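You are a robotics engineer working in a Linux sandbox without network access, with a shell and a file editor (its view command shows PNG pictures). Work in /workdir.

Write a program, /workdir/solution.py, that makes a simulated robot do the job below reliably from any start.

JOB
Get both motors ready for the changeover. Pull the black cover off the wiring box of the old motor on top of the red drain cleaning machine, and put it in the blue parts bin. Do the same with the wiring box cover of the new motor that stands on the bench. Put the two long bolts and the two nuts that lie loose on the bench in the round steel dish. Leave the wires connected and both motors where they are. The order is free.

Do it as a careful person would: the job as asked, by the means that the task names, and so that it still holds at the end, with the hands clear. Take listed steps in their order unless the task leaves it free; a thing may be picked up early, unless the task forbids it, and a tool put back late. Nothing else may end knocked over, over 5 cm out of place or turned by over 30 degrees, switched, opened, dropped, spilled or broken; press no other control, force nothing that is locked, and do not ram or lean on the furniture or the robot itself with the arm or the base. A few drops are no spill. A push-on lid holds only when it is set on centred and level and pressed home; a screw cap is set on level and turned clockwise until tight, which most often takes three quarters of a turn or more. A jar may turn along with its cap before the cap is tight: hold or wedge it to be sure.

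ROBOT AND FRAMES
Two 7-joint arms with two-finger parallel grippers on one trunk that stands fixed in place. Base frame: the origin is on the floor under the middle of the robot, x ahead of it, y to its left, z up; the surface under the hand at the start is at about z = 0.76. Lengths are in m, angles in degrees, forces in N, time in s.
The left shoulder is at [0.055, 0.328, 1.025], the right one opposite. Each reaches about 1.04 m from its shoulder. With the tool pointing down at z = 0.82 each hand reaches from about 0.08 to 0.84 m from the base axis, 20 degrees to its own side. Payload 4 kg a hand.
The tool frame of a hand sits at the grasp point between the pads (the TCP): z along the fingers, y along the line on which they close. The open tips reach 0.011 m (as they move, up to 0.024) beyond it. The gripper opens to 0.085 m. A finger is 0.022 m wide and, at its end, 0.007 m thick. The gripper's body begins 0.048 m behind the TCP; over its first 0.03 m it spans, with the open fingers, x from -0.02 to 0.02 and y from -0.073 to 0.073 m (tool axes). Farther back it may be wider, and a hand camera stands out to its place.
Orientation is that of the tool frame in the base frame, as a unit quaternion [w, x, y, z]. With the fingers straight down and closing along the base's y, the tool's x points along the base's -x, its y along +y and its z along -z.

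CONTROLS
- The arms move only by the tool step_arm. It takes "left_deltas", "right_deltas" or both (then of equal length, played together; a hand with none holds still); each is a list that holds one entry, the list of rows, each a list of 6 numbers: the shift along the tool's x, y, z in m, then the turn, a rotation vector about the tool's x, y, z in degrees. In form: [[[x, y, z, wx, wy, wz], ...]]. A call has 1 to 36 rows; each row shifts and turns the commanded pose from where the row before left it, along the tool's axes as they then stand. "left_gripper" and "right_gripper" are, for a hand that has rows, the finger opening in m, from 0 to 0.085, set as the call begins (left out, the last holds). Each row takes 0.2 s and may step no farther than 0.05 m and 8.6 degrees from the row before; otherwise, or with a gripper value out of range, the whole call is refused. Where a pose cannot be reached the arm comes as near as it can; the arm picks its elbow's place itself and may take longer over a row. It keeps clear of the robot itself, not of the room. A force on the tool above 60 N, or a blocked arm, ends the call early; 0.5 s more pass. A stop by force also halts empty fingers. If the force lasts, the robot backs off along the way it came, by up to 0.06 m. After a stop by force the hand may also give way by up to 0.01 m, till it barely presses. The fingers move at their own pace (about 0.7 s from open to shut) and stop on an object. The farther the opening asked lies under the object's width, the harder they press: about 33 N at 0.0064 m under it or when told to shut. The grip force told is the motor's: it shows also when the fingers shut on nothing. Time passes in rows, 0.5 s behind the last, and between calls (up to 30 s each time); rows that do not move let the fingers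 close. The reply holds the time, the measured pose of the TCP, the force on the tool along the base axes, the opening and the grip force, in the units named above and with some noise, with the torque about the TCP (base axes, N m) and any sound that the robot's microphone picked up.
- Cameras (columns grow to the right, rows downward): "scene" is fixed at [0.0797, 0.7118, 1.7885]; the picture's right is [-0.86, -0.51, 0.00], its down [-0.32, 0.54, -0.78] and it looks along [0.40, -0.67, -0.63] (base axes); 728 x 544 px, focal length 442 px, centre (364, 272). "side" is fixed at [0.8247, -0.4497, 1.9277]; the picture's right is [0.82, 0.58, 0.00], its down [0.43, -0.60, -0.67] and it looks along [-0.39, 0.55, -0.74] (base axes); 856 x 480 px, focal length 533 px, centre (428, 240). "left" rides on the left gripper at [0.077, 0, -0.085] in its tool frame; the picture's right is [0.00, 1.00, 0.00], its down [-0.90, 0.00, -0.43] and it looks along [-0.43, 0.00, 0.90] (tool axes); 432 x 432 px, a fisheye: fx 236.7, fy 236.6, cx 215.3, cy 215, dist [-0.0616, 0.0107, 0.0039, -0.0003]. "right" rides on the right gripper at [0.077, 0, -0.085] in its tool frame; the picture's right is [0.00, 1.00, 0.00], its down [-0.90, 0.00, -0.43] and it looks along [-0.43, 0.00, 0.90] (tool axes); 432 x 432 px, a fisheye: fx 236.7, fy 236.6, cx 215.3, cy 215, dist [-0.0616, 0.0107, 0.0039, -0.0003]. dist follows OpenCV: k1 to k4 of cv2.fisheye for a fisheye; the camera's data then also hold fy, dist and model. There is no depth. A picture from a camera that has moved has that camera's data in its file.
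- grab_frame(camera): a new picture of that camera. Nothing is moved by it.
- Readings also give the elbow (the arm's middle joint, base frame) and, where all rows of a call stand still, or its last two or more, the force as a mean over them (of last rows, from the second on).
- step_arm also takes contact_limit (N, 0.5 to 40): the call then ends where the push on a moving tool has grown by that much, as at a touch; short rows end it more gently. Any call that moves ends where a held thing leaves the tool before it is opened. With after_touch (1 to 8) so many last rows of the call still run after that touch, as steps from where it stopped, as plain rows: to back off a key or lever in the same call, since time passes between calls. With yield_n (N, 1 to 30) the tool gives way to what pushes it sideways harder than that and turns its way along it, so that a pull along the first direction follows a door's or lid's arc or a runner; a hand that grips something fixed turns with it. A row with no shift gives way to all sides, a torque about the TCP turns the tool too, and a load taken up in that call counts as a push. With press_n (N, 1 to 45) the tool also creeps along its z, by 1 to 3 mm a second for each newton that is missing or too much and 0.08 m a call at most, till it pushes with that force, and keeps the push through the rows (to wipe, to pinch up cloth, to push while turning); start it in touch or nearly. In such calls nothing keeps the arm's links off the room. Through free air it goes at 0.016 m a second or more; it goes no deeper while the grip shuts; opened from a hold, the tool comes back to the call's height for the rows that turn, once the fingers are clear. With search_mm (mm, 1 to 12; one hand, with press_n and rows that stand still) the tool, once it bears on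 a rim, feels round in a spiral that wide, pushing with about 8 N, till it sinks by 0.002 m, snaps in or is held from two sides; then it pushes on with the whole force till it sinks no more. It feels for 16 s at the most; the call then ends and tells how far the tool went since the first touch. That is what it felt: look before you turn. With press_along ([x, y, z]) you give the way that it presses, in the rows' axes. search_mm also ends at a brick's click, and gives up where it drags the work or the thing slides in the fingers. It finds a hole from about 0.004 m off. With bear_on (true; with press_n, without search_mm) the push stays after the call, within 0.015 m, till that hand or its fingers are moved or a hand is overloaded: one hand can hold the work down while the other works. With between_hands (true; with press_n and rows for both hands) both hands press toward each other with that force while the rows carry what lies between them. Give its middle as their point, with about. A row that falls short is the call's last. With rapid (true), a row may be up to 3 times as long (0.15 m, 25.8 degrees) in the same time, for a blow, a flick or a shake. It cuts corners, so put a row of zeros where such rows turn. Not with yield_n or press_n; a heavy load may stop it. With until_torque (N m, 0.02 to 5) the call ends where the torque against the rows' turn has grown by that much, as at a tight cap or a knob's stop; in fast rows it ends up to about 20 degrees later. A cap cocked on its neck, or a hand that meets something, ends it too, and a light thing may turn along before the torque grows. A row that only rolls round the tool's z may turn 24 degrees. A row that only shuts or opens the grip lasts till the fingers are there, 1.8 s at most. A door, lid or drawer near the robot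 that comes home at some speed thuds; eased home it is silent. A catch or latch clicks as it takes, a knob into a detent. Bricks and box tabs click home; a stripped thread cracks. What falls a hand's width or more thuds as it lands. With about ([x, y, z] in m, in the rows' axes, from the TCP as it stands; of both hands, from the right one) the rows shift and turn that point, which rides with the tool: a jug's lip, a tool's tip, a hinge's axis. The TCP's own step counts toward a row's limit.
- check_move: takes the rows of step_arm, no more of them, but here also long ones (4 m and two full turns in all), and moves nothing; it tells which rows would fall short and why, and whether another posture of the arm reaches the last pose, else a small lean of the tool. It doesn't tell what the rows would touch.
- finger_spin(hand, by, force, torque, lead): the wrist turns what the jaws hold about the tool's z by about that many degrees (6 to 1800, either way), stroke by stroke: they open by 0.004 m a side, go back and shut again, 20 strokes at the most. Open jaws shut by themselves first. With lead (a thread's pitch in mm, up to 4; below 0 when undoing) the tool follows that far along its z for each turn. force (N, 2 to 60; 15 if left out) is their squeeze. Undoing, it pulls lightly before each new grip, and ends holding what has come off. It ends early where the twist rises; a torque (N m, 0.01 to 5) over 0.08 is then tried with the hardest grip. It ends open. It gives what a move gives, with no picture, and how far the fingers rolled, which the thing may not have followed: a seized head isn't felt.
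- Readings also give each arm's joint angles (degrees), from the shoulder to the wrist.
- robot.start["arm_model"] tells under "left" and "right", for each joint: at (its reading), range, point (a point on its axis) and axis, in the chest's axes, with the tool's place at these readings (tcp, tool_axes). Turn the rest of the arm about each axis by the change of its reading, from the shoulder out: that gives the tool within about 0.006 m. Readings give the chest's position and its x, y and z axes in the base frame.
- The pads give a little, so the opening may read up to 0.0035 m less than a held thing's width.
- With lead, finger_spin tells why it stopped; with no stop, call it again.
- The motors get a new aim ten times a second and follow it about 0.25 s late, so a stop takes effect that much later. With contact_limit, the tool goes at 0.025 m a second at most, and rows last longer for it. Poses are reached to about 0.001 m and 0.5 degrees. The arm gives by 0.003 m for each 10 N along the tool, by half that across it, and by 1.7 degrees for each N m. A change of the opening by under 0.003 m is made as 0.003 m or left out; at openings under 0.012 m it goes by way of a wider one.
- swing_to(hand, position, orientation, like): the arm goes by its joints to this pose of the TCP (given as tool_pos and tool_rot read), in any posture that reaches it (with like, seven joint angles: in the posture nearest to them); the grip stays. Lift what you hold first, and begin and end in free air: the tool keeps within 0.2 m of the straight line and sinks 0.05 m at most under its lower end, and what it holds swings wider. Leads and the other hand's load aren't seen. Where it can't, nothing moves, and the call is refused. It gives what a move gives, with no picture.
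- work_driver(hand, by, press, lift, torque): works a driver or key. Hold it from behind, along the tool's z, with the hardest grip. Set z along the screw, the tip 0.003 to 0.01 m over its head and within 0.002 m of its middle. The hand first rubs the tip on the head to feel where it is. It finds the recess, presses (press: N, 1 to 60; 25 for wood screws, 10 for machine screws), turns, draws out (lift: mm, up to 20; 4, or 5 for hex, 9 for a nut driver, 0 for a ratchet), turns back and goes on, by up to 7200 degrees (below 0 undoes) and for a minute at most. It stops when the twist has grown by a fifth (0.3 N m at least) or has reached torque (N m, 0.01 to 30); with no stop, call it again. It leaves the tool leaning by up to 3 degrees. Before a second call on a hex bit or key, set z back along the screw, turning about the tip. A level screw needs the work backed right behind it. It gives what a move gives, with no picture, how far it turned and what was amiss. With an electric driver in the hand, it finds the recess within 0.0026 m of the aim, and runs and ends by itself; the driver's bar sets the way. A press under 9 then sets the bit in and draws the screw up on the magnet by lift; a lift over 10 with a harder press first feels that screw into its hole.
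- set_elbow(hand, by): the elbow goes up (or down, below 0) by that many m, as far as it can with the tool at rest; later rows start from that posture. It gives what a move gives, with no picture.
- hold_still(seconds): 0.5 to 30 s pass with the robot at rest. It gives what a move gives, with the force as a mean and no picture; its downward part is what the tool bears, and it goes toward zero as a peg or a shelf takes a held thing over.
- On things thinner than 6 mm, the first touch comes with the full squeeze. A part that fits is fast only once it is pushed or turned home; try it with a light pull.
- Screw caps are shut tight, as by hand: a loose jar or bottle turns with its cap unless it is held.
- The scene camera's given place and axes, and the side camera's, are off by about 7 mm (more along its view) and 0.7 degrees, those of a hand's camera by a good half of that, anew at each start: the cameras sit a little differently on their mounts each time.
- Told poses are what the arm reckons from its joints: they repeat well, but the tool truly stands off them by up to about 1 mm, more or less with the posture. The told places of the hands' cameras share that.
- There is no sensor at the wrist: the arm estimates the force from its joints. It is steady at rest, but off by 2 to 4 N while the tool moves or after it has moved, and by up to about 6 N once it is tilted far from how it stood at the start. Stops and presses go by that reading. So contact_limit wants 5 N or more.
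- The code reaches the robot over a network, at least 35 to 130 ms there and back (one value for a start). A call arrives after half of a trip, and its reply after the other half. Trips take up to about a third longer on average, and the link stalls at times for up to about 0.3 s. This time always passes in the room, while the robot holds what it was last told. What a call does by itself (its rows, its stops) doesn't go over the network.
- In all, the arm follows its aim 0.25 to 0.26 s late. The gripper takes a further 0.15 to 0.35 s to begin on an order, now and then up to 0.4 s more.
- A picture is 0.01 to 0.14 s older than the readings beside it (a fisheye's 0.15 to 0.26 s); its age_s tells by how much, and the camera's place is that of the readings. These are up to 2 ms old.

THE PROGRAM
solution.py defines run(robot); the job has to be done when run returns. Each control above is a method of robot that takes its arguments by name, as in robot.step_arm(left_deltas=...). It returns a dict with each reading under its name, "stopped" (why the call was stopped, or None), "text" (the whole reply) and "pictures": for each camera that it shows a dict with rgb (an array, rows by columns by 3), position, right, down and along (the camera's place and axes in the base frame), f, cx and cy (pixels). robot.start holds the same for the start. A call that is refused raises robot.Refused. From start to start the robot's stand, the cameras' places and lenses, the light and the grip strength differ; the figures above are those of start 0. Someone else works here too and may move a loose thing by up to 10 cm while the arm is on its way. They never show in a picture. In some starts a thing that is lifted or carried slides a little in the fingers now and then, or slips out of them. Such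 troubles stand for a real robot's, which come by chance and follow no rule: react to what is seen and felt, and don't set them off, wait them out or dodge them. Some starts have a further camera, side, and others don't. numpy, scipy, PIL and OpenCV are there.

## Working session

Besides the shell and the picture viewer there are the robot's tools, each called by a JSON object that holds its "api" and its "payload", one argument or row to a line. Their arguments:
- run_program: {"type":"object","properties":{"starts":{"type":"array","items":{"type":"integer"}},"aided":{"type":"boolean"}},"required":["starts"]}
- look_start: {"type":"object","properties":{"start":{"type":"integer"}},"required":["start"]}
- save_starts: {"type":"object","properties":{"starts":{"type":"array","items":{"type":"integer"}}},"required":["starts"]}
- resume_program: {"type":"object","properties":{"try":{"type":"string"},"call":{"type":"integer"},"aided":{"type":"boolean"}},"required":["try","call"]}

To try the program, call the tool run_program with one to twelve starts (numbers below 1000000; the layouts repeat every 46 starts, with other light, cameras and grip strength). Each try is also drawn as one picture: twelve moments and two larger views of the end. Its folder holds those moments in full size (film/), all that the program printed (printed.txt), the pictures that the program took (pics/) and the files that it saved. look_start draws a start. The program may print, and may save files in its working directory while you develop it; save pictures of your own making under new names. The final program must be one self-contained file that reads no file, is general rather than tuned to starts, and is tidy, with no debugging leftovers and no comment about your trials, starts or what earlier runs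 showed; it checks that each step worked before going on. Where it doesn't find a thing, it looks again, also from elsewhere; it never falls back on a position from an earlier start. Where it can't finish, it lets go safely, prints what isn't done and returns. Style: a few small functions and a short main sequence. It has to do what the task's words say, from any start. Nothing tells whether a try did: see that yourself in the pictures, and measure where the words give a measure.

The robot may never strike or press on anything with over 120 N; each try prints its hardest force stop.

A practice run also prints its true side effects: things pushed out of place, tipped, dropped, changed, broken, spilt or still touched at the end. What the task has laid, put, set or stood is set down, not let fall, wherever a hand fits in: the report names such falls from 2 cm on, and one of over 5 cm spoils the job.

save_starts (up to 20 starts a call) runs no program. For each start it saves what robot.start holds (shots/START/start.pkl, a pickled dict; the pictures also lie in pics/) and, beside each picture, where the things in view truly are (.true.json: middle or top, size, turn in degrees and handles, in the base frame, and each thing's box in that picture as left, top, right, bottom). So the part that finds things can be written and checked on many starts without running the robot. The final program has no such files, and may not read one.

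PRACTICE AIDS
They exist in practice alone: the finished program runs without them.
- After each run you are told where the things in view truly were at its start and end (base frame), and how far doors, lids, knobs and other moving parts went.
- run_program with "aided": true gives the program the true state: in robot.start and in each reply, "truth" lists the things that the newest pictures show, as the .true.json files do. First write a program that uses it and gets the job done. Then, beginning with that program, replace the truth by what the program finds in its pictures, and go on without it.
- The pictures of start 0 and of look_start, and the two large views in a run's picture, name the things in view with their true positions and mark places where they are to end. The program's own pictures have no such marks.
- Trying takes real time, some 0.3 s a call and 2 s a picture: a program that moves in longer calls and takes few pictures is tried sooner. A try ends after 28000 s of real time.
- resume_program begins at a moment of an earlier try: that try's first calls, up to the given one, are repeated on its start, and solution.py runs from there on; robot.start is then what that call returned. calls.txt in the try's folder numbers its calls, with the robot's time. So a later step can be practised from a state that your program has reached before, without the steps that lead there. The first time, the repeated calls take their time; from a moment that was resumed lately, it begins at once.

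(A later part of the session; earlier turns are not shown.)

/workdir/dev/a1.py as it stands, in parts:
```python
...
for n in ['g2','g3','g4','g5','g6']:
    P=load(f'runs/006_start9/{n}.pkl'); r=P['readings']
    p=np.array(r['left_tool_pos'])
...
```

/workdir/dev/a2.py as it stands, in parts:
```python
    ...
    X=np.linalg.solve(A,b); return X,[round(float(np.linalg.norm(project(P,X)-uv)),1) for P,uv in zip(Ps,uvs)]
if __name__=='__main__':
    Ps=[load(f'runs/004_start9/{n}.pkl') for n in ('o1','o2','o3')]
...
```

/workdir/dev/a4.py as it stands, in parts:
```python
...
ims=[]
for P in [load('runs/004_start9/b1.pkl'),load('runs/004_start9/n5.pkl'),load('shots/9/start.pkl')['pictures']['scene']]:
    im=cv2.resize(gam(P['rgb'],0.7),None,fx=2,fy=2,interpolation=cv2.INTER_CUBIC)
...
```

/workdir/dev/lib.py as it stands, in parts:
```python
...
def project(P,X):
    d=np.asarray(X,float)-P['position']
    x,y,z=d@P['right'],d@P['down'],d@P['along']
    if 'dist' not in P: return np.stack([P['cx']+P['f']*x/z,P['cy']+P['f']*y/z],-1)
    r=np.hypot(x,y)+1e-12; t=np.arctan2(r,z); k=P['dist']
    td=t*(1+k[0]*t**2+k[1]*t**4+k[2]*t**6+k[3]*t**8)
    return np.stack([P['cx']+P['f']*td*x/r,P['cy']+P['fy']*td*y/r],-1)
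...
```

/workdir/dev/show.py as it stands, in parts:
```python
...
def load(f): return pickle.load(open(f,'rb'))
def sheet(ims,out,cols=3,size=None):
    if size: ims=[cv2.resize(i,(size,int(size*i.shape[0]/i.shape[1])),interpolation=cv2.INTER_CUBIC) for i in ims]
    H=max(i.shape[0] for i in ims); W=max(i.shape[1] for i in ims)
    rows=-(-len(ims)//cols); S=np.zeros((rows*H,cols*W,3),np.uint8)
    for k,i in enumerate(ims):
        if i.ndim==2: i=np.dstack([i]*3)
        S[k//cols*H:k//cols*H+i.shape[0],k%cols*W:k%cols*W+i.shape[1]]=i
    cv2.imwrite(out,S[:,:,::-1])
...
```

View /workdir/v/a.png

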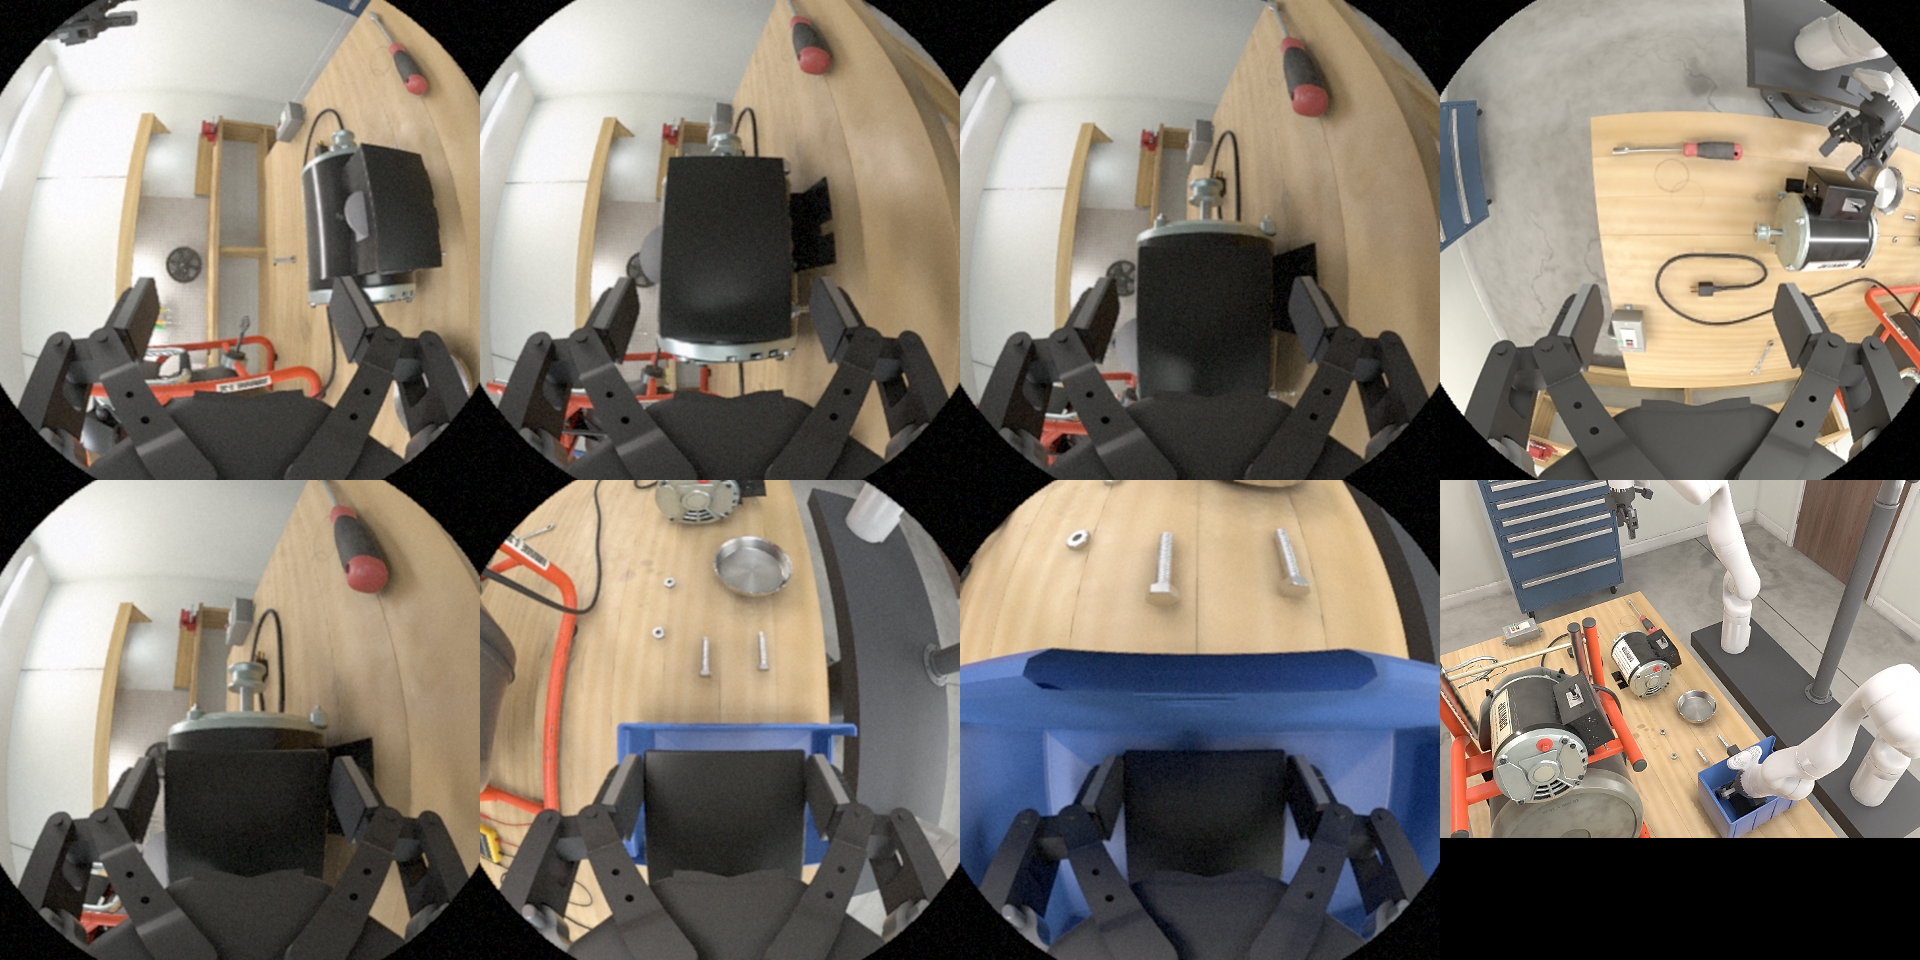

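```bash
cd /workdir; cat > dev/a5.py <<'E'
import sys; sys.path.insert(0,'dev')
from lib import *; from show import *
ims=[]; S=set()
for s in range(52):
    st=load(f'shots/{s}/start.pkl')
    for h in('left','right'):
        P=st['pictures'][h]; S.add((P['f'],P['cx'],P['cy'],tuple(P['dist']),P['rgb'].shape))
print(S)
for s,h in [(0,'left'),(1,'right'),(5,'left'),(12,'left')]:
    st=load(f'shots/{s}/start.pkl'); P=st['pictures'][h]
    w,x,y,z=st[h+'_tool_rot']; R=Rot.from_quat([x,y,z,w]).as_matrix(); p=np.array(st[h+'_tool_pos'])
    print(R.T@(P['position']-p),R.T@P['along'])
    im=cv2.resize(gam(P['rgb'],0.6),None,fx=3,fy=3,interpolation=cv2.INTER_CUBIC)
    for x in (-0.011,0.011):
        for y in (-0.0425,0.0425,-0.0495,0.0495):
            for z in (0.011,-0.0265):
                uv=project(P,p+R@[x,y,z])*3+1; cv2.circle(im,tuple(uv.round().astype(int)),2,(255,0,0),-1)
    ims.append(im[720:1230,180:1130])
sheet(ims,'v/a.png',2)
E
python3 dev/a5.py
```

```text
{(236.7, 215.3, 215.0, (np.float64(-0.0616), np.float64(0.0107), np.float64(0.0039), np.float64(-0.0003)), (432, 432, 3))}
[ 0.0772  0.0009 -0.0847] [-0.4302 -0.0001  0.9028]
[ 0.0768  0.0002 -0.084 ] [-0.4304 -0.0009  0.9026]
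[ 0.0762  0.0002 -0.0845] [-0.4304  0.0014  0.9025]
[ 0.0777 -0.     -0.0846] [-0.4311 -0.0003  0.9023]
```

View /workdir/v/a.png

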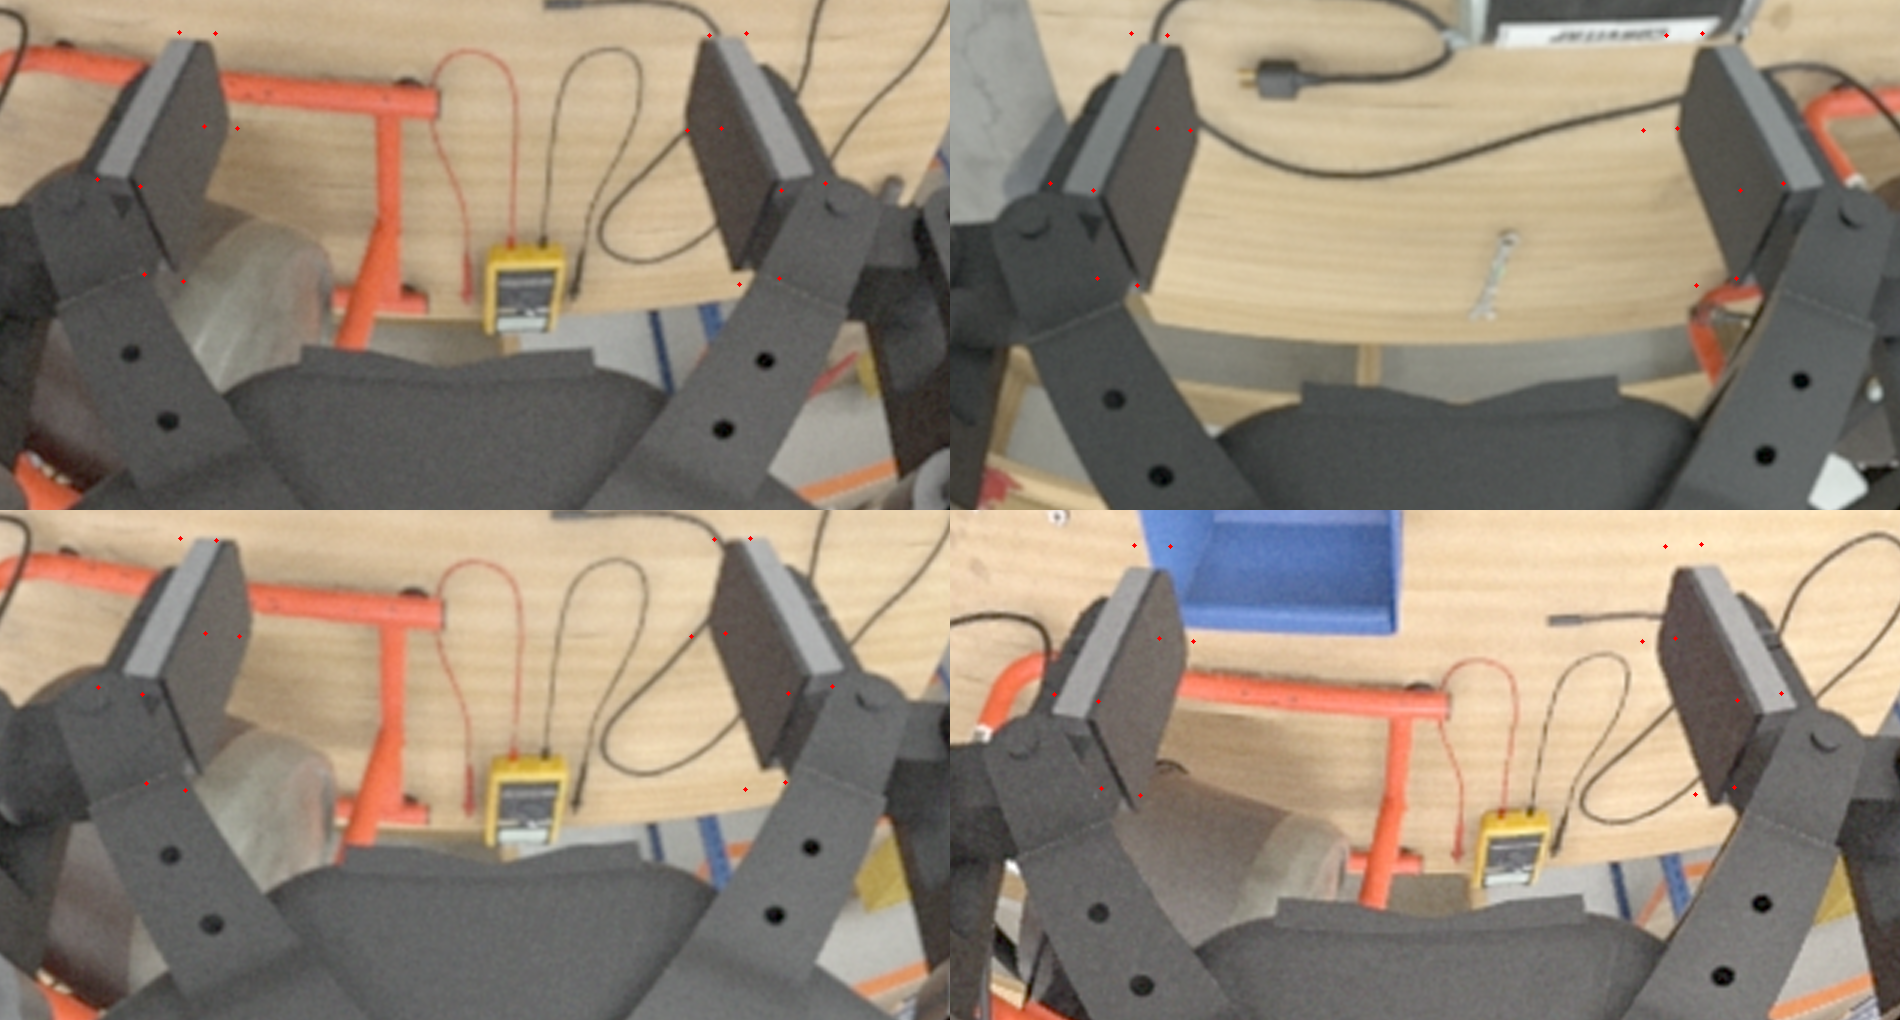

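```bash
cd /workdir; cat > dev/core.py <<'E'
import itertools

import cv2
import numpy as np
from scipy import ndimage
from scipy.spatial.transform import Rotation

BENCH = 0.76
UP = np.array([0.0, 0.0, 1.0])


def unit(v):
    v = np.asarray(v, float)
    return v / np.linalg.norm(v, axis=-1, keepdims=True)


def turn(axis, degrees):
    return Rotation.from_rotvec(np.multiply.outer(np.radians(degrees), unit(axis))).as_matrix()


def outline(corners, count=8, closed=False):
    """Points along a polyline and its direction at each of them."""
    corners = np.array(corners, float)
    ends = np.roll(corners, -1, 0) if closed else corners[1:]
    share = (np.arange(count)[:, None] + 0.5) / count
    return np.concatenate([np.stack([a + share * (b - a), np.tile(unit(b - a), (count, 1))], 1)
                           for a, b in zip(corners, ends)])


def best_fit(score, guess, spread, tries=1500, rounds=9):
    """Coarse-to-fine random search; score(candidates, scale) gets a scale that falls from 1."""
    rng = np.random.default_rng(0)
    best = np.atleast_2d(np.array(guess, float))
    for k in range(rounds):
        scale = 0.55 ** k
        seeds = best[rng.integers(len(best), size=tries)]
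        batch = np.vstack([best, seeds + rng.uniform(-1, 1, seeds.shape) * spread * scale])
        marks = score(batch, scale)
        best = batch[np.argsort(-marks)[:max(1, int(40 * scale))]]
    return best[0], marks.max()


class View:
    def __init__(self, picture, tool_pos, tool_rot, width, mount=np.zeros(3)):
        self.cam = picture
        self.axes = np.array([picture["right"], picture["down"], picture["along"]], float)
        self.eye = np.array(picture["position"]) + tool_rot @ mount
        self.tool_pos, self.tool_rot = tool_pos, tool_rot
        log = np.log(cv2.GaussianBlur(picture["rgb"].astype(np.float32), (0, 0), 0.6) + 10)
        self.light = log.mean(2)

    def pixels(self, points):
        x, y, z = np.moveaxis((points - self.eye) @ self.axes.T, -1, 0)
        r = np.hypot(x, y) + 1e-9
        t = np.minimum(np.arctan2(r, z), 1.5)
        k = t * np.polyval([*self.cam["dist"][::-1], 1], t * t) / r
        return np.stack([self.cam["cx"] + self.cam["f"] * k * x, self.cam["cy"] + self.cam["fy"] * k * y], -1)

    def steps(self, image, edges, gap):
        """The image's step across each edge point, from the left of its direction to the right."""
        at = self.pixels(edges[..., 0, :])
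        along = unit(self.pixels(edges[..., 0, :] + 1e-3 * edges[..., 1, :]) - at + 1e-9)
        across = gap * along[..., ::-1] * [-1, 1]
        return sample(image, at + across) - sample(image, at - across)


def sample(image, at):
    flat = at.reshape(-1, at.shape[-2], 2).astype(np.float32)
    return cv2.remap(image, flat, None, cv2.INTER_LINEAR).reshape(at.shape[:-1])
E
cat > dev/a6.py <<'E'
import sys,time; sys.path.insert(0,'dev')
from core import *; from show import *
np.set_printoptions(precision=2,suppress=True)
def view(st,h,mount=np.zeros(3)):
    w,x,y,z=st[h+'_tool_rot']; return View(st['pictures'][h],np.array(st[h+'_tool_pos']),Rotation.from_quat([x,y,z,w]).as_matrix(),st[h+'_width'],mount)
def pad(tip=0.011,root=-0.0265,yi=0.0425,yo=0.0495,x=0.011):
    E=[];S=[]
    for s in (-1,1):
        for cs,sg in (([[x,s*yi,root],[x,s*yi,tip]],1),([[x,s*yo,tip],[x,s*yi,tip],[-x,s*yi,tip],[-x,s*yi,(root+tip)/2]],-1),([[x,s*yi,root],[x,s*yo,root],[x,s*yo,-0.003]],-1)):
            e=outline(cs,8); E.append(e); S+= [sg*s]*len(e)
    return np.concatenate(E),np.array(S)
def calib(v,**k):
    E,S=pad(**k); W=E@v.tool_rot.T; W[:,0]+=v.tool_pos
    def score(c,scale):
        X=np.repeat(W[None],len(c),0); X[:,:,0]-=(c@v.tool_rot.T)[:,None]
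        return np.tanh(v.steps(v.light,X,max(1.0,4*scale))*S/0.5).mean(1)
    return best_fit(score,[0,0,0],0.009)
if __name__=='__main__':
    res=[];ims=[]
    for s in range(52):
        st=load(f'shots/{s}/start.pkl')
        for h in('left','right'):
            v=view(st,h); t=time.time(); m,sc=calib(v); res.append([*m*1000,sc])
            if len(ims)<4:
                v=view(st,h,m); E,S=pad(); W=E@v.tool_rot.T; W[:,0]+=v.tool_pos
                print((v.steps(v.light,W,1.0)*S).reshape(-1,8).mean(1),time.time()-t)
                im=cv2.resize(gam(v.cam['rgb'],0.6),None,fx=4,fy=4,interpolation=cv2.INTER_CUBIC)
                for uv in v.pixels(W[:,0])*4+1.5: cv2.circle(im,tuple(uv.round().astype(int)),1,(255,0,0),-1)
                ims.append(np.hstack([im[980:1380,330:730],im[980:1380,1050:1450]]))
    res=np.array(res); print(res.mean(0),res.std(0),res.min(0),res.max(0)); sheet(ims,'v/a.png',2)
E
python3 dev/a6.py
```

```text
[ 0.39  0.03  0.03 -0.01  0.2   0.01  0.13  0.03  0.    0.03  0.47  0.54] 0.17578339576721191
[ 0.53 -0.11  0.01 -0.    0.53  0.66  0.02 -0.03 -0.02 -0.    0.08  0.5 ] 0.17192506790161133
[ 0.12  0.02  0.03  0.53  0.01 -0.01  0.05  0.02  0.02  0.03  0.48  0.48] 0.16640853881835938
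[ 0.45  0.06  0.05 -0.01  0.04 -0.02  0.02  0.73 -0.02 -0.    0.48  0.53] 0.1665189266204834
[-1.66 -1.56  1.36  0.24] [8.72 7.88 7.28 0.03] [-14.56 -15.71 -16.15   0.18] [14.5  13.36 13.    0.32]
```

View /workdir/v/a.png

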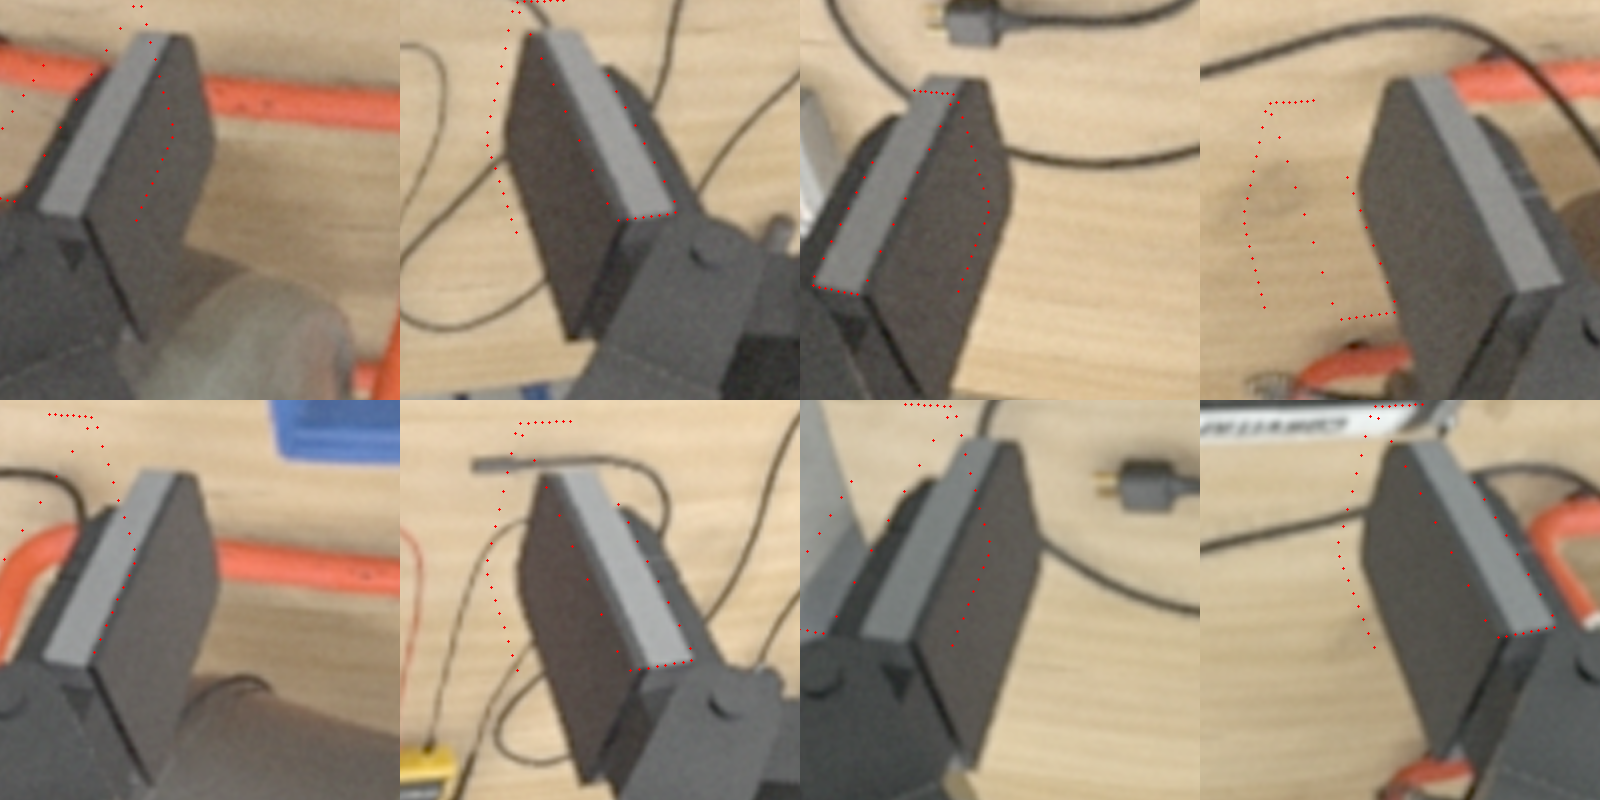

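```bash
cd /workdir; cat > dev/a6.py <<'E'
import sys,time; sys.path.insert(0,'dev')
from core import *; from show import *
np.set_printoptions(precision=2,suppress=True)
def view(st,h,mount=np.zeros(3)):
    w,x,y,z=st[h+'_tool_rot']; return View(st['pictures'][h],np.array(st[h+'_tool_pos']),Rotation.from_quat([x,y,z,w]).as_matrix(),st[h+'_width'],mount)
def pad(tip=0.011,root=-0.0265,yl=0.0437,yo=0.0505,yi=0.0425,x=0.011):
    E=[];S=[]
    for s in (-1,1):
        for cs in ([[x,s*yo,-0.003],[x,s*yo,root],[x,s*yl,root],[x,s*yl,tip]],[[x,s*yo,tip],[x,s*yi,tip],[-x,s*yi,tip],[-x,s*yi,(root+tip)/2]]):
            e=outline(cs,8); E.append(e); S+= [s]*len(e)
    return np.concatenate(E),np.array(S)
def calib(v,guess=[0,0,0],spread=0.009,kw={},**k):
    E,S=pad(**k); W=E@v.tool_rot.T; W[:,0]+=v.tool_pos
    def score(c,scale):
        X=np.repeat(W[None],len(c),0); X[:,:,0]-=(c@v.tool_rot.T)[:,None]
        return np.tanh(v.steps(v.light,X,max(1.0,4*scale*spread/0.009))*S/0.7).mean(1)
    return best_fit(score,guess,spread,**kw)
if __name__=='__main__':
    res=[];ims=[];V=[]
    for s in range(52):
        st=load(f'shots/{s}/start.pkl')
        for h in('left','right'):
            v=view(st,h); m,sc=calib(v); res.append([*m*1000,sc]); V.append((v,m))
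    res=np.array(res); print(res.mean(0),res.std(0),res.min(0),res.max(0))
    g=dict(tip=0.011,root=-0.0265,yl=0.0437,yo=0.0505)
    for it in range(3):
      for k in g:
        ds=np.array([-1,-0.5,-0.25,0,0.25,0.5,1])*0.001
        sc=[np.mean([calib(v,m,0.0008,dict(tries=100,rounds=4),**{**g,k:g[k]+d})[1] for v,m in V[:40]]) for d in ds]
        g[k]+=ds[np.argmax(sc)]
      V=[(v,calib(v,m,0.001,dict(tries=300,rounds=5),**g)[0]) for v,m in V]
      M=np.array([m for v,m in V])*1000; print(g,max(sc),M.mean(0),M.std(0))
    for v,m in V[:4]:
        E,S=pad(**g); W=E@v.tool_rot.T; W[:,0]+=v.tool_pos-v.tool_rot@m
        im=cv2.resize(gam(v.cam['rgb'],0.6),None,fx=4,fy=4,interpolation=cv2.INTER_CUBIC)
        for uv in v.pixels(W[:,0])*4+1.5: cv2.circle(im,tuple(uv.round().astype(int)),1,(255,0,0),-1)
        ims.append(np.hstack([im[980:1330,330:680],im[980:1330,1100:1450]]))
    sheet(ims,'v/a.png',2)
E
python3 dev/a6.py
```

```text
[-0.04  0.43  1.27  0.42] [2.73 2.48 4.06 0.02] [ -8.37  -4.54 -10.41   0.37] [ 6.5   7.96 11.11  0.47]
{'tip': np.float64(0.009999999999999998), 'root': np.float64(-0.0255), 'yl': np.float64(0.044700000000000004), 'yo': np.float64(0.05)} 0.5499053011884122 [0.45 0.38 0.61] [2.71 2.51 4.18]
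{'tip': np.float64(0.009499999999999998), 'root': np.float64(-0.025249999999999998), 'yl': np.float64(0.04445), 'yo': np.float64(0.04975)} 0.5762710930339316 [0.19 0.39 0.86] [2.71 2.49 4.18]
{'tip': np.float64(0.009499999999999998), 'root': np.float64(-0.025249999999999998), 'yl': np.float64(0.04445), 'yo': np.float64(0.04975)} 0.5767676410789626 [0.19 0.39 0.86] [2.71 2.49 4.18]
```

View /workdir/v/a.png

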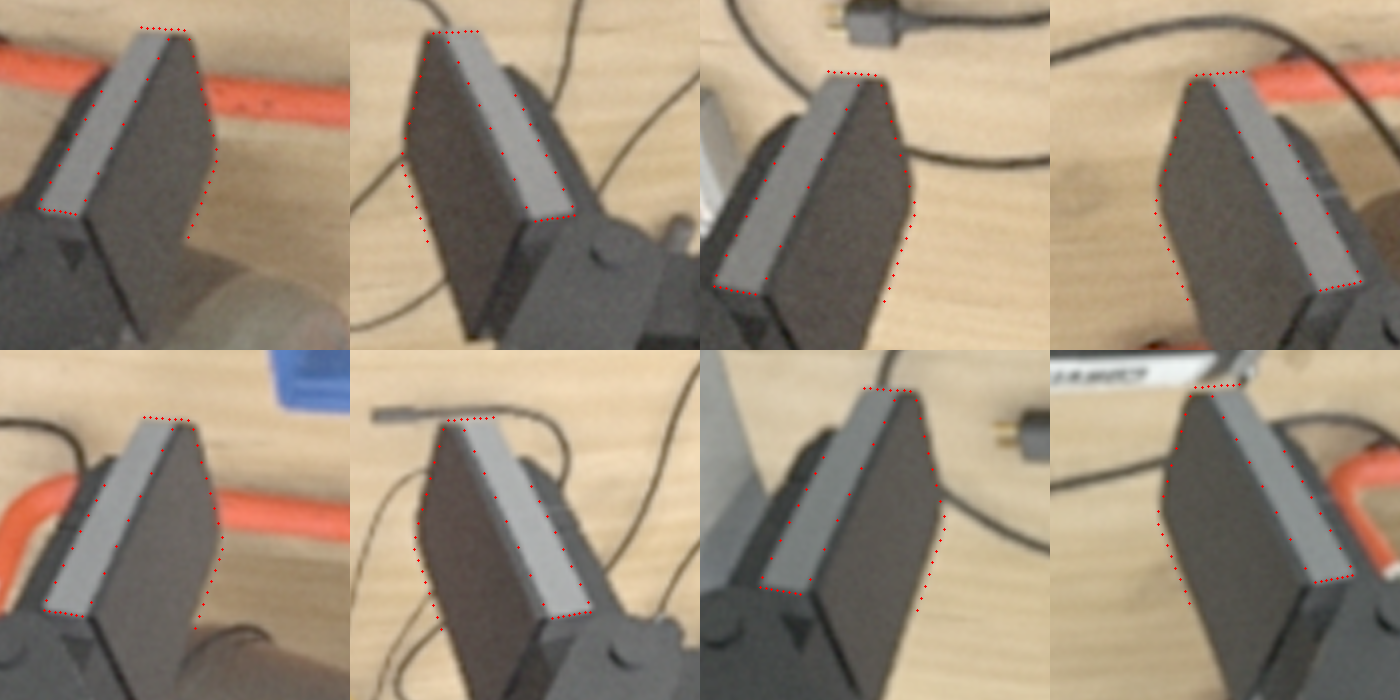

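```bash
cd /workdir; cat > dev/a7.py <<'E'
from a6 import *
from scipy.optimize import minimize
V=[]
g=dict(tip=0.0095,root=-0.02525,yl=0.04445,yo=0.04975,x=0.011)
for s in range(52):
    st=load(f'shots/{s}/start.pkl')
    for h in('left','right'):
        v=view(st,h); m,sc=calib(v,**g); V.append((v,m))
def tot(g):
    return np.mean([calib(v,m,0.0012,dict(tries=150,rounds=5),**g)[1] for v,m in V[:30]])
for it in range(4):
    for k in g:
        ds=np.array([-1,-0.4,0,0.4,1])*0.001*(1 if it<2 else 0.4)
        sc=[tot({**g,k:g[k]+d}) for d in ds]
        g[k]+=ds[np.argmax(sc)]
    V=[(v,calib(v,m,0.001,dict(tries=300,rounds=5),**g)[0]) for v,m in V]
    M=np.array([m for v,m in V])*1000; print({k:round(float(x),5) for k,x in g.items()},max(sc),M.mean(0),M.std(0))
E
cd /workdir; PYTHONPATH=dev python3 dev/a7.py
```

```text
Traceback (most recent call last):
  File "/workdir/dev/a7.py", line 1, in <module>
    from a6 import *
  File "/workdir/dev/a6.py", line 2, in <module>
    from core import *; from show import *
    ^^^^^^^^^^^^^^^^^^
  File "/workdir/dev/core.py", line 3, in <module>
    import cv2
ModuleNotFoundError: No module named 'cv2'
```

```bash
cd /workdir; python3 dev/a7.py
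```

```text
{'tip': 0.0095, 'root': -0.02525, 'yl': 0.04445, 'yo': 0.04975, 'x': 0.01} 0.6137800067164098 [-0.56  0.41  0.62] [2.71 2.49 4.2 ]
{'tip': 0.0095, 'root': -0.02525, 'yl': 0.04445, 'yo': 0.05015, 'x': 0.01} 0.6222499701864928 [-0.34  0.42  0.42] [2.71 2.5  4.21]
{'tip': 0.00966, 'root': -0.02525, 'yl': 0.04485, 'yo': 0.05031, 'x': 0.00984} 0.6359673837512478 [-0.18  0.41  0.2 ] [2.73 2.51 4.23]
{'tip': 0.00966, 'root': -0.02525, 'yl': 0.04501, 'yo': 0.05047, 'x': 0.00968} 0.639535222753491 [-0.13  0.41  0.01] [2.74 2.51 4.25]
```

```bash
cd /workdir; python3 - <<'E'
s=open('dev/a6.py').read()
s=s.replace("def pad(tip=0.011,root=-0.0265,yl=0.0437,yo=0.0505,yi=0.0425,x=0.011)","def pad(tip=0.0097,root=-0.0253,yl=0.045,yo=0.0505,yi=0.0425,x=0.0097)")
open('dev/a6.py','w').write(s)
E
cat > dev/a8.py <<'E'
from a6 import *
def top(v,img,z,c,half,res):
    a=np.arange(-half[0],half[0],res); b=np.arange(-half[1],half[1],res)
    X=np.stack(np.broadcast_arrays(c[0]+a[:,None],c[1]+b[None],z),-1)
    uv=v.pixels(X).astype(np.float32); return cv2.remap(img,uv,None,cv2.INTER_CUBIC)
ims=[]
for s in (0,3,13):
    st=load(f'shots/{s}/start.pkl'); v=view(st,'right'); m,_=calib(v); v=view(st,'right',m)
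    c=[0.318+(0.05 if s else 0),-0.325]
    im=top(v,gam(v.cam['rgb'],0.7),0.835,[c[0]+0.08,c[1]],(0.15,0.15),0.0005)
    for k in range(-10,25,5):
        y=int((k/100+0.07)/0.0005); cv2.line(im,(0,y),(600,y),(255,0,0),1); cv2.putText(im,str(k),(0,y),0,0.5,(255,255,0))
        x=int((k/100+0.15)/0.0005); cv2.line(im,(x,0),(x,600),(255,0,0),1); cv2.putText(im,str(k),(x,15),0,0.5,(255,255,0))
    ims.append(im)
for f,h in (('runs/004_start9/n5.pkl','right'),('runs/004_start9/b1.pkl','left')):
    P=load(f); st=dict(P['readings'],pictures={h:P}); v=view(st,h); m,_=calib(v); v=view(st,h,m)
    L=np.log(cv2.GaussianBlur(P['rgb'].astype(np.float32),(0,0),0.6)+10); w=L[...,0]-L[...,2]
    ims.append(top(v,P['rgb'],0.767,[0.46,0],(0.15,0.15),0.0005))
    if h=='right': ims.append(np.clip(top(v,w,0.767,[0.46,0],(0.15,0.15),0.0005)*300+50,0,255).astype(np.uint8))
sheet(ims,'v/a.png',3)
E
python3 dev/a8.py
```

```text
(no output)
```

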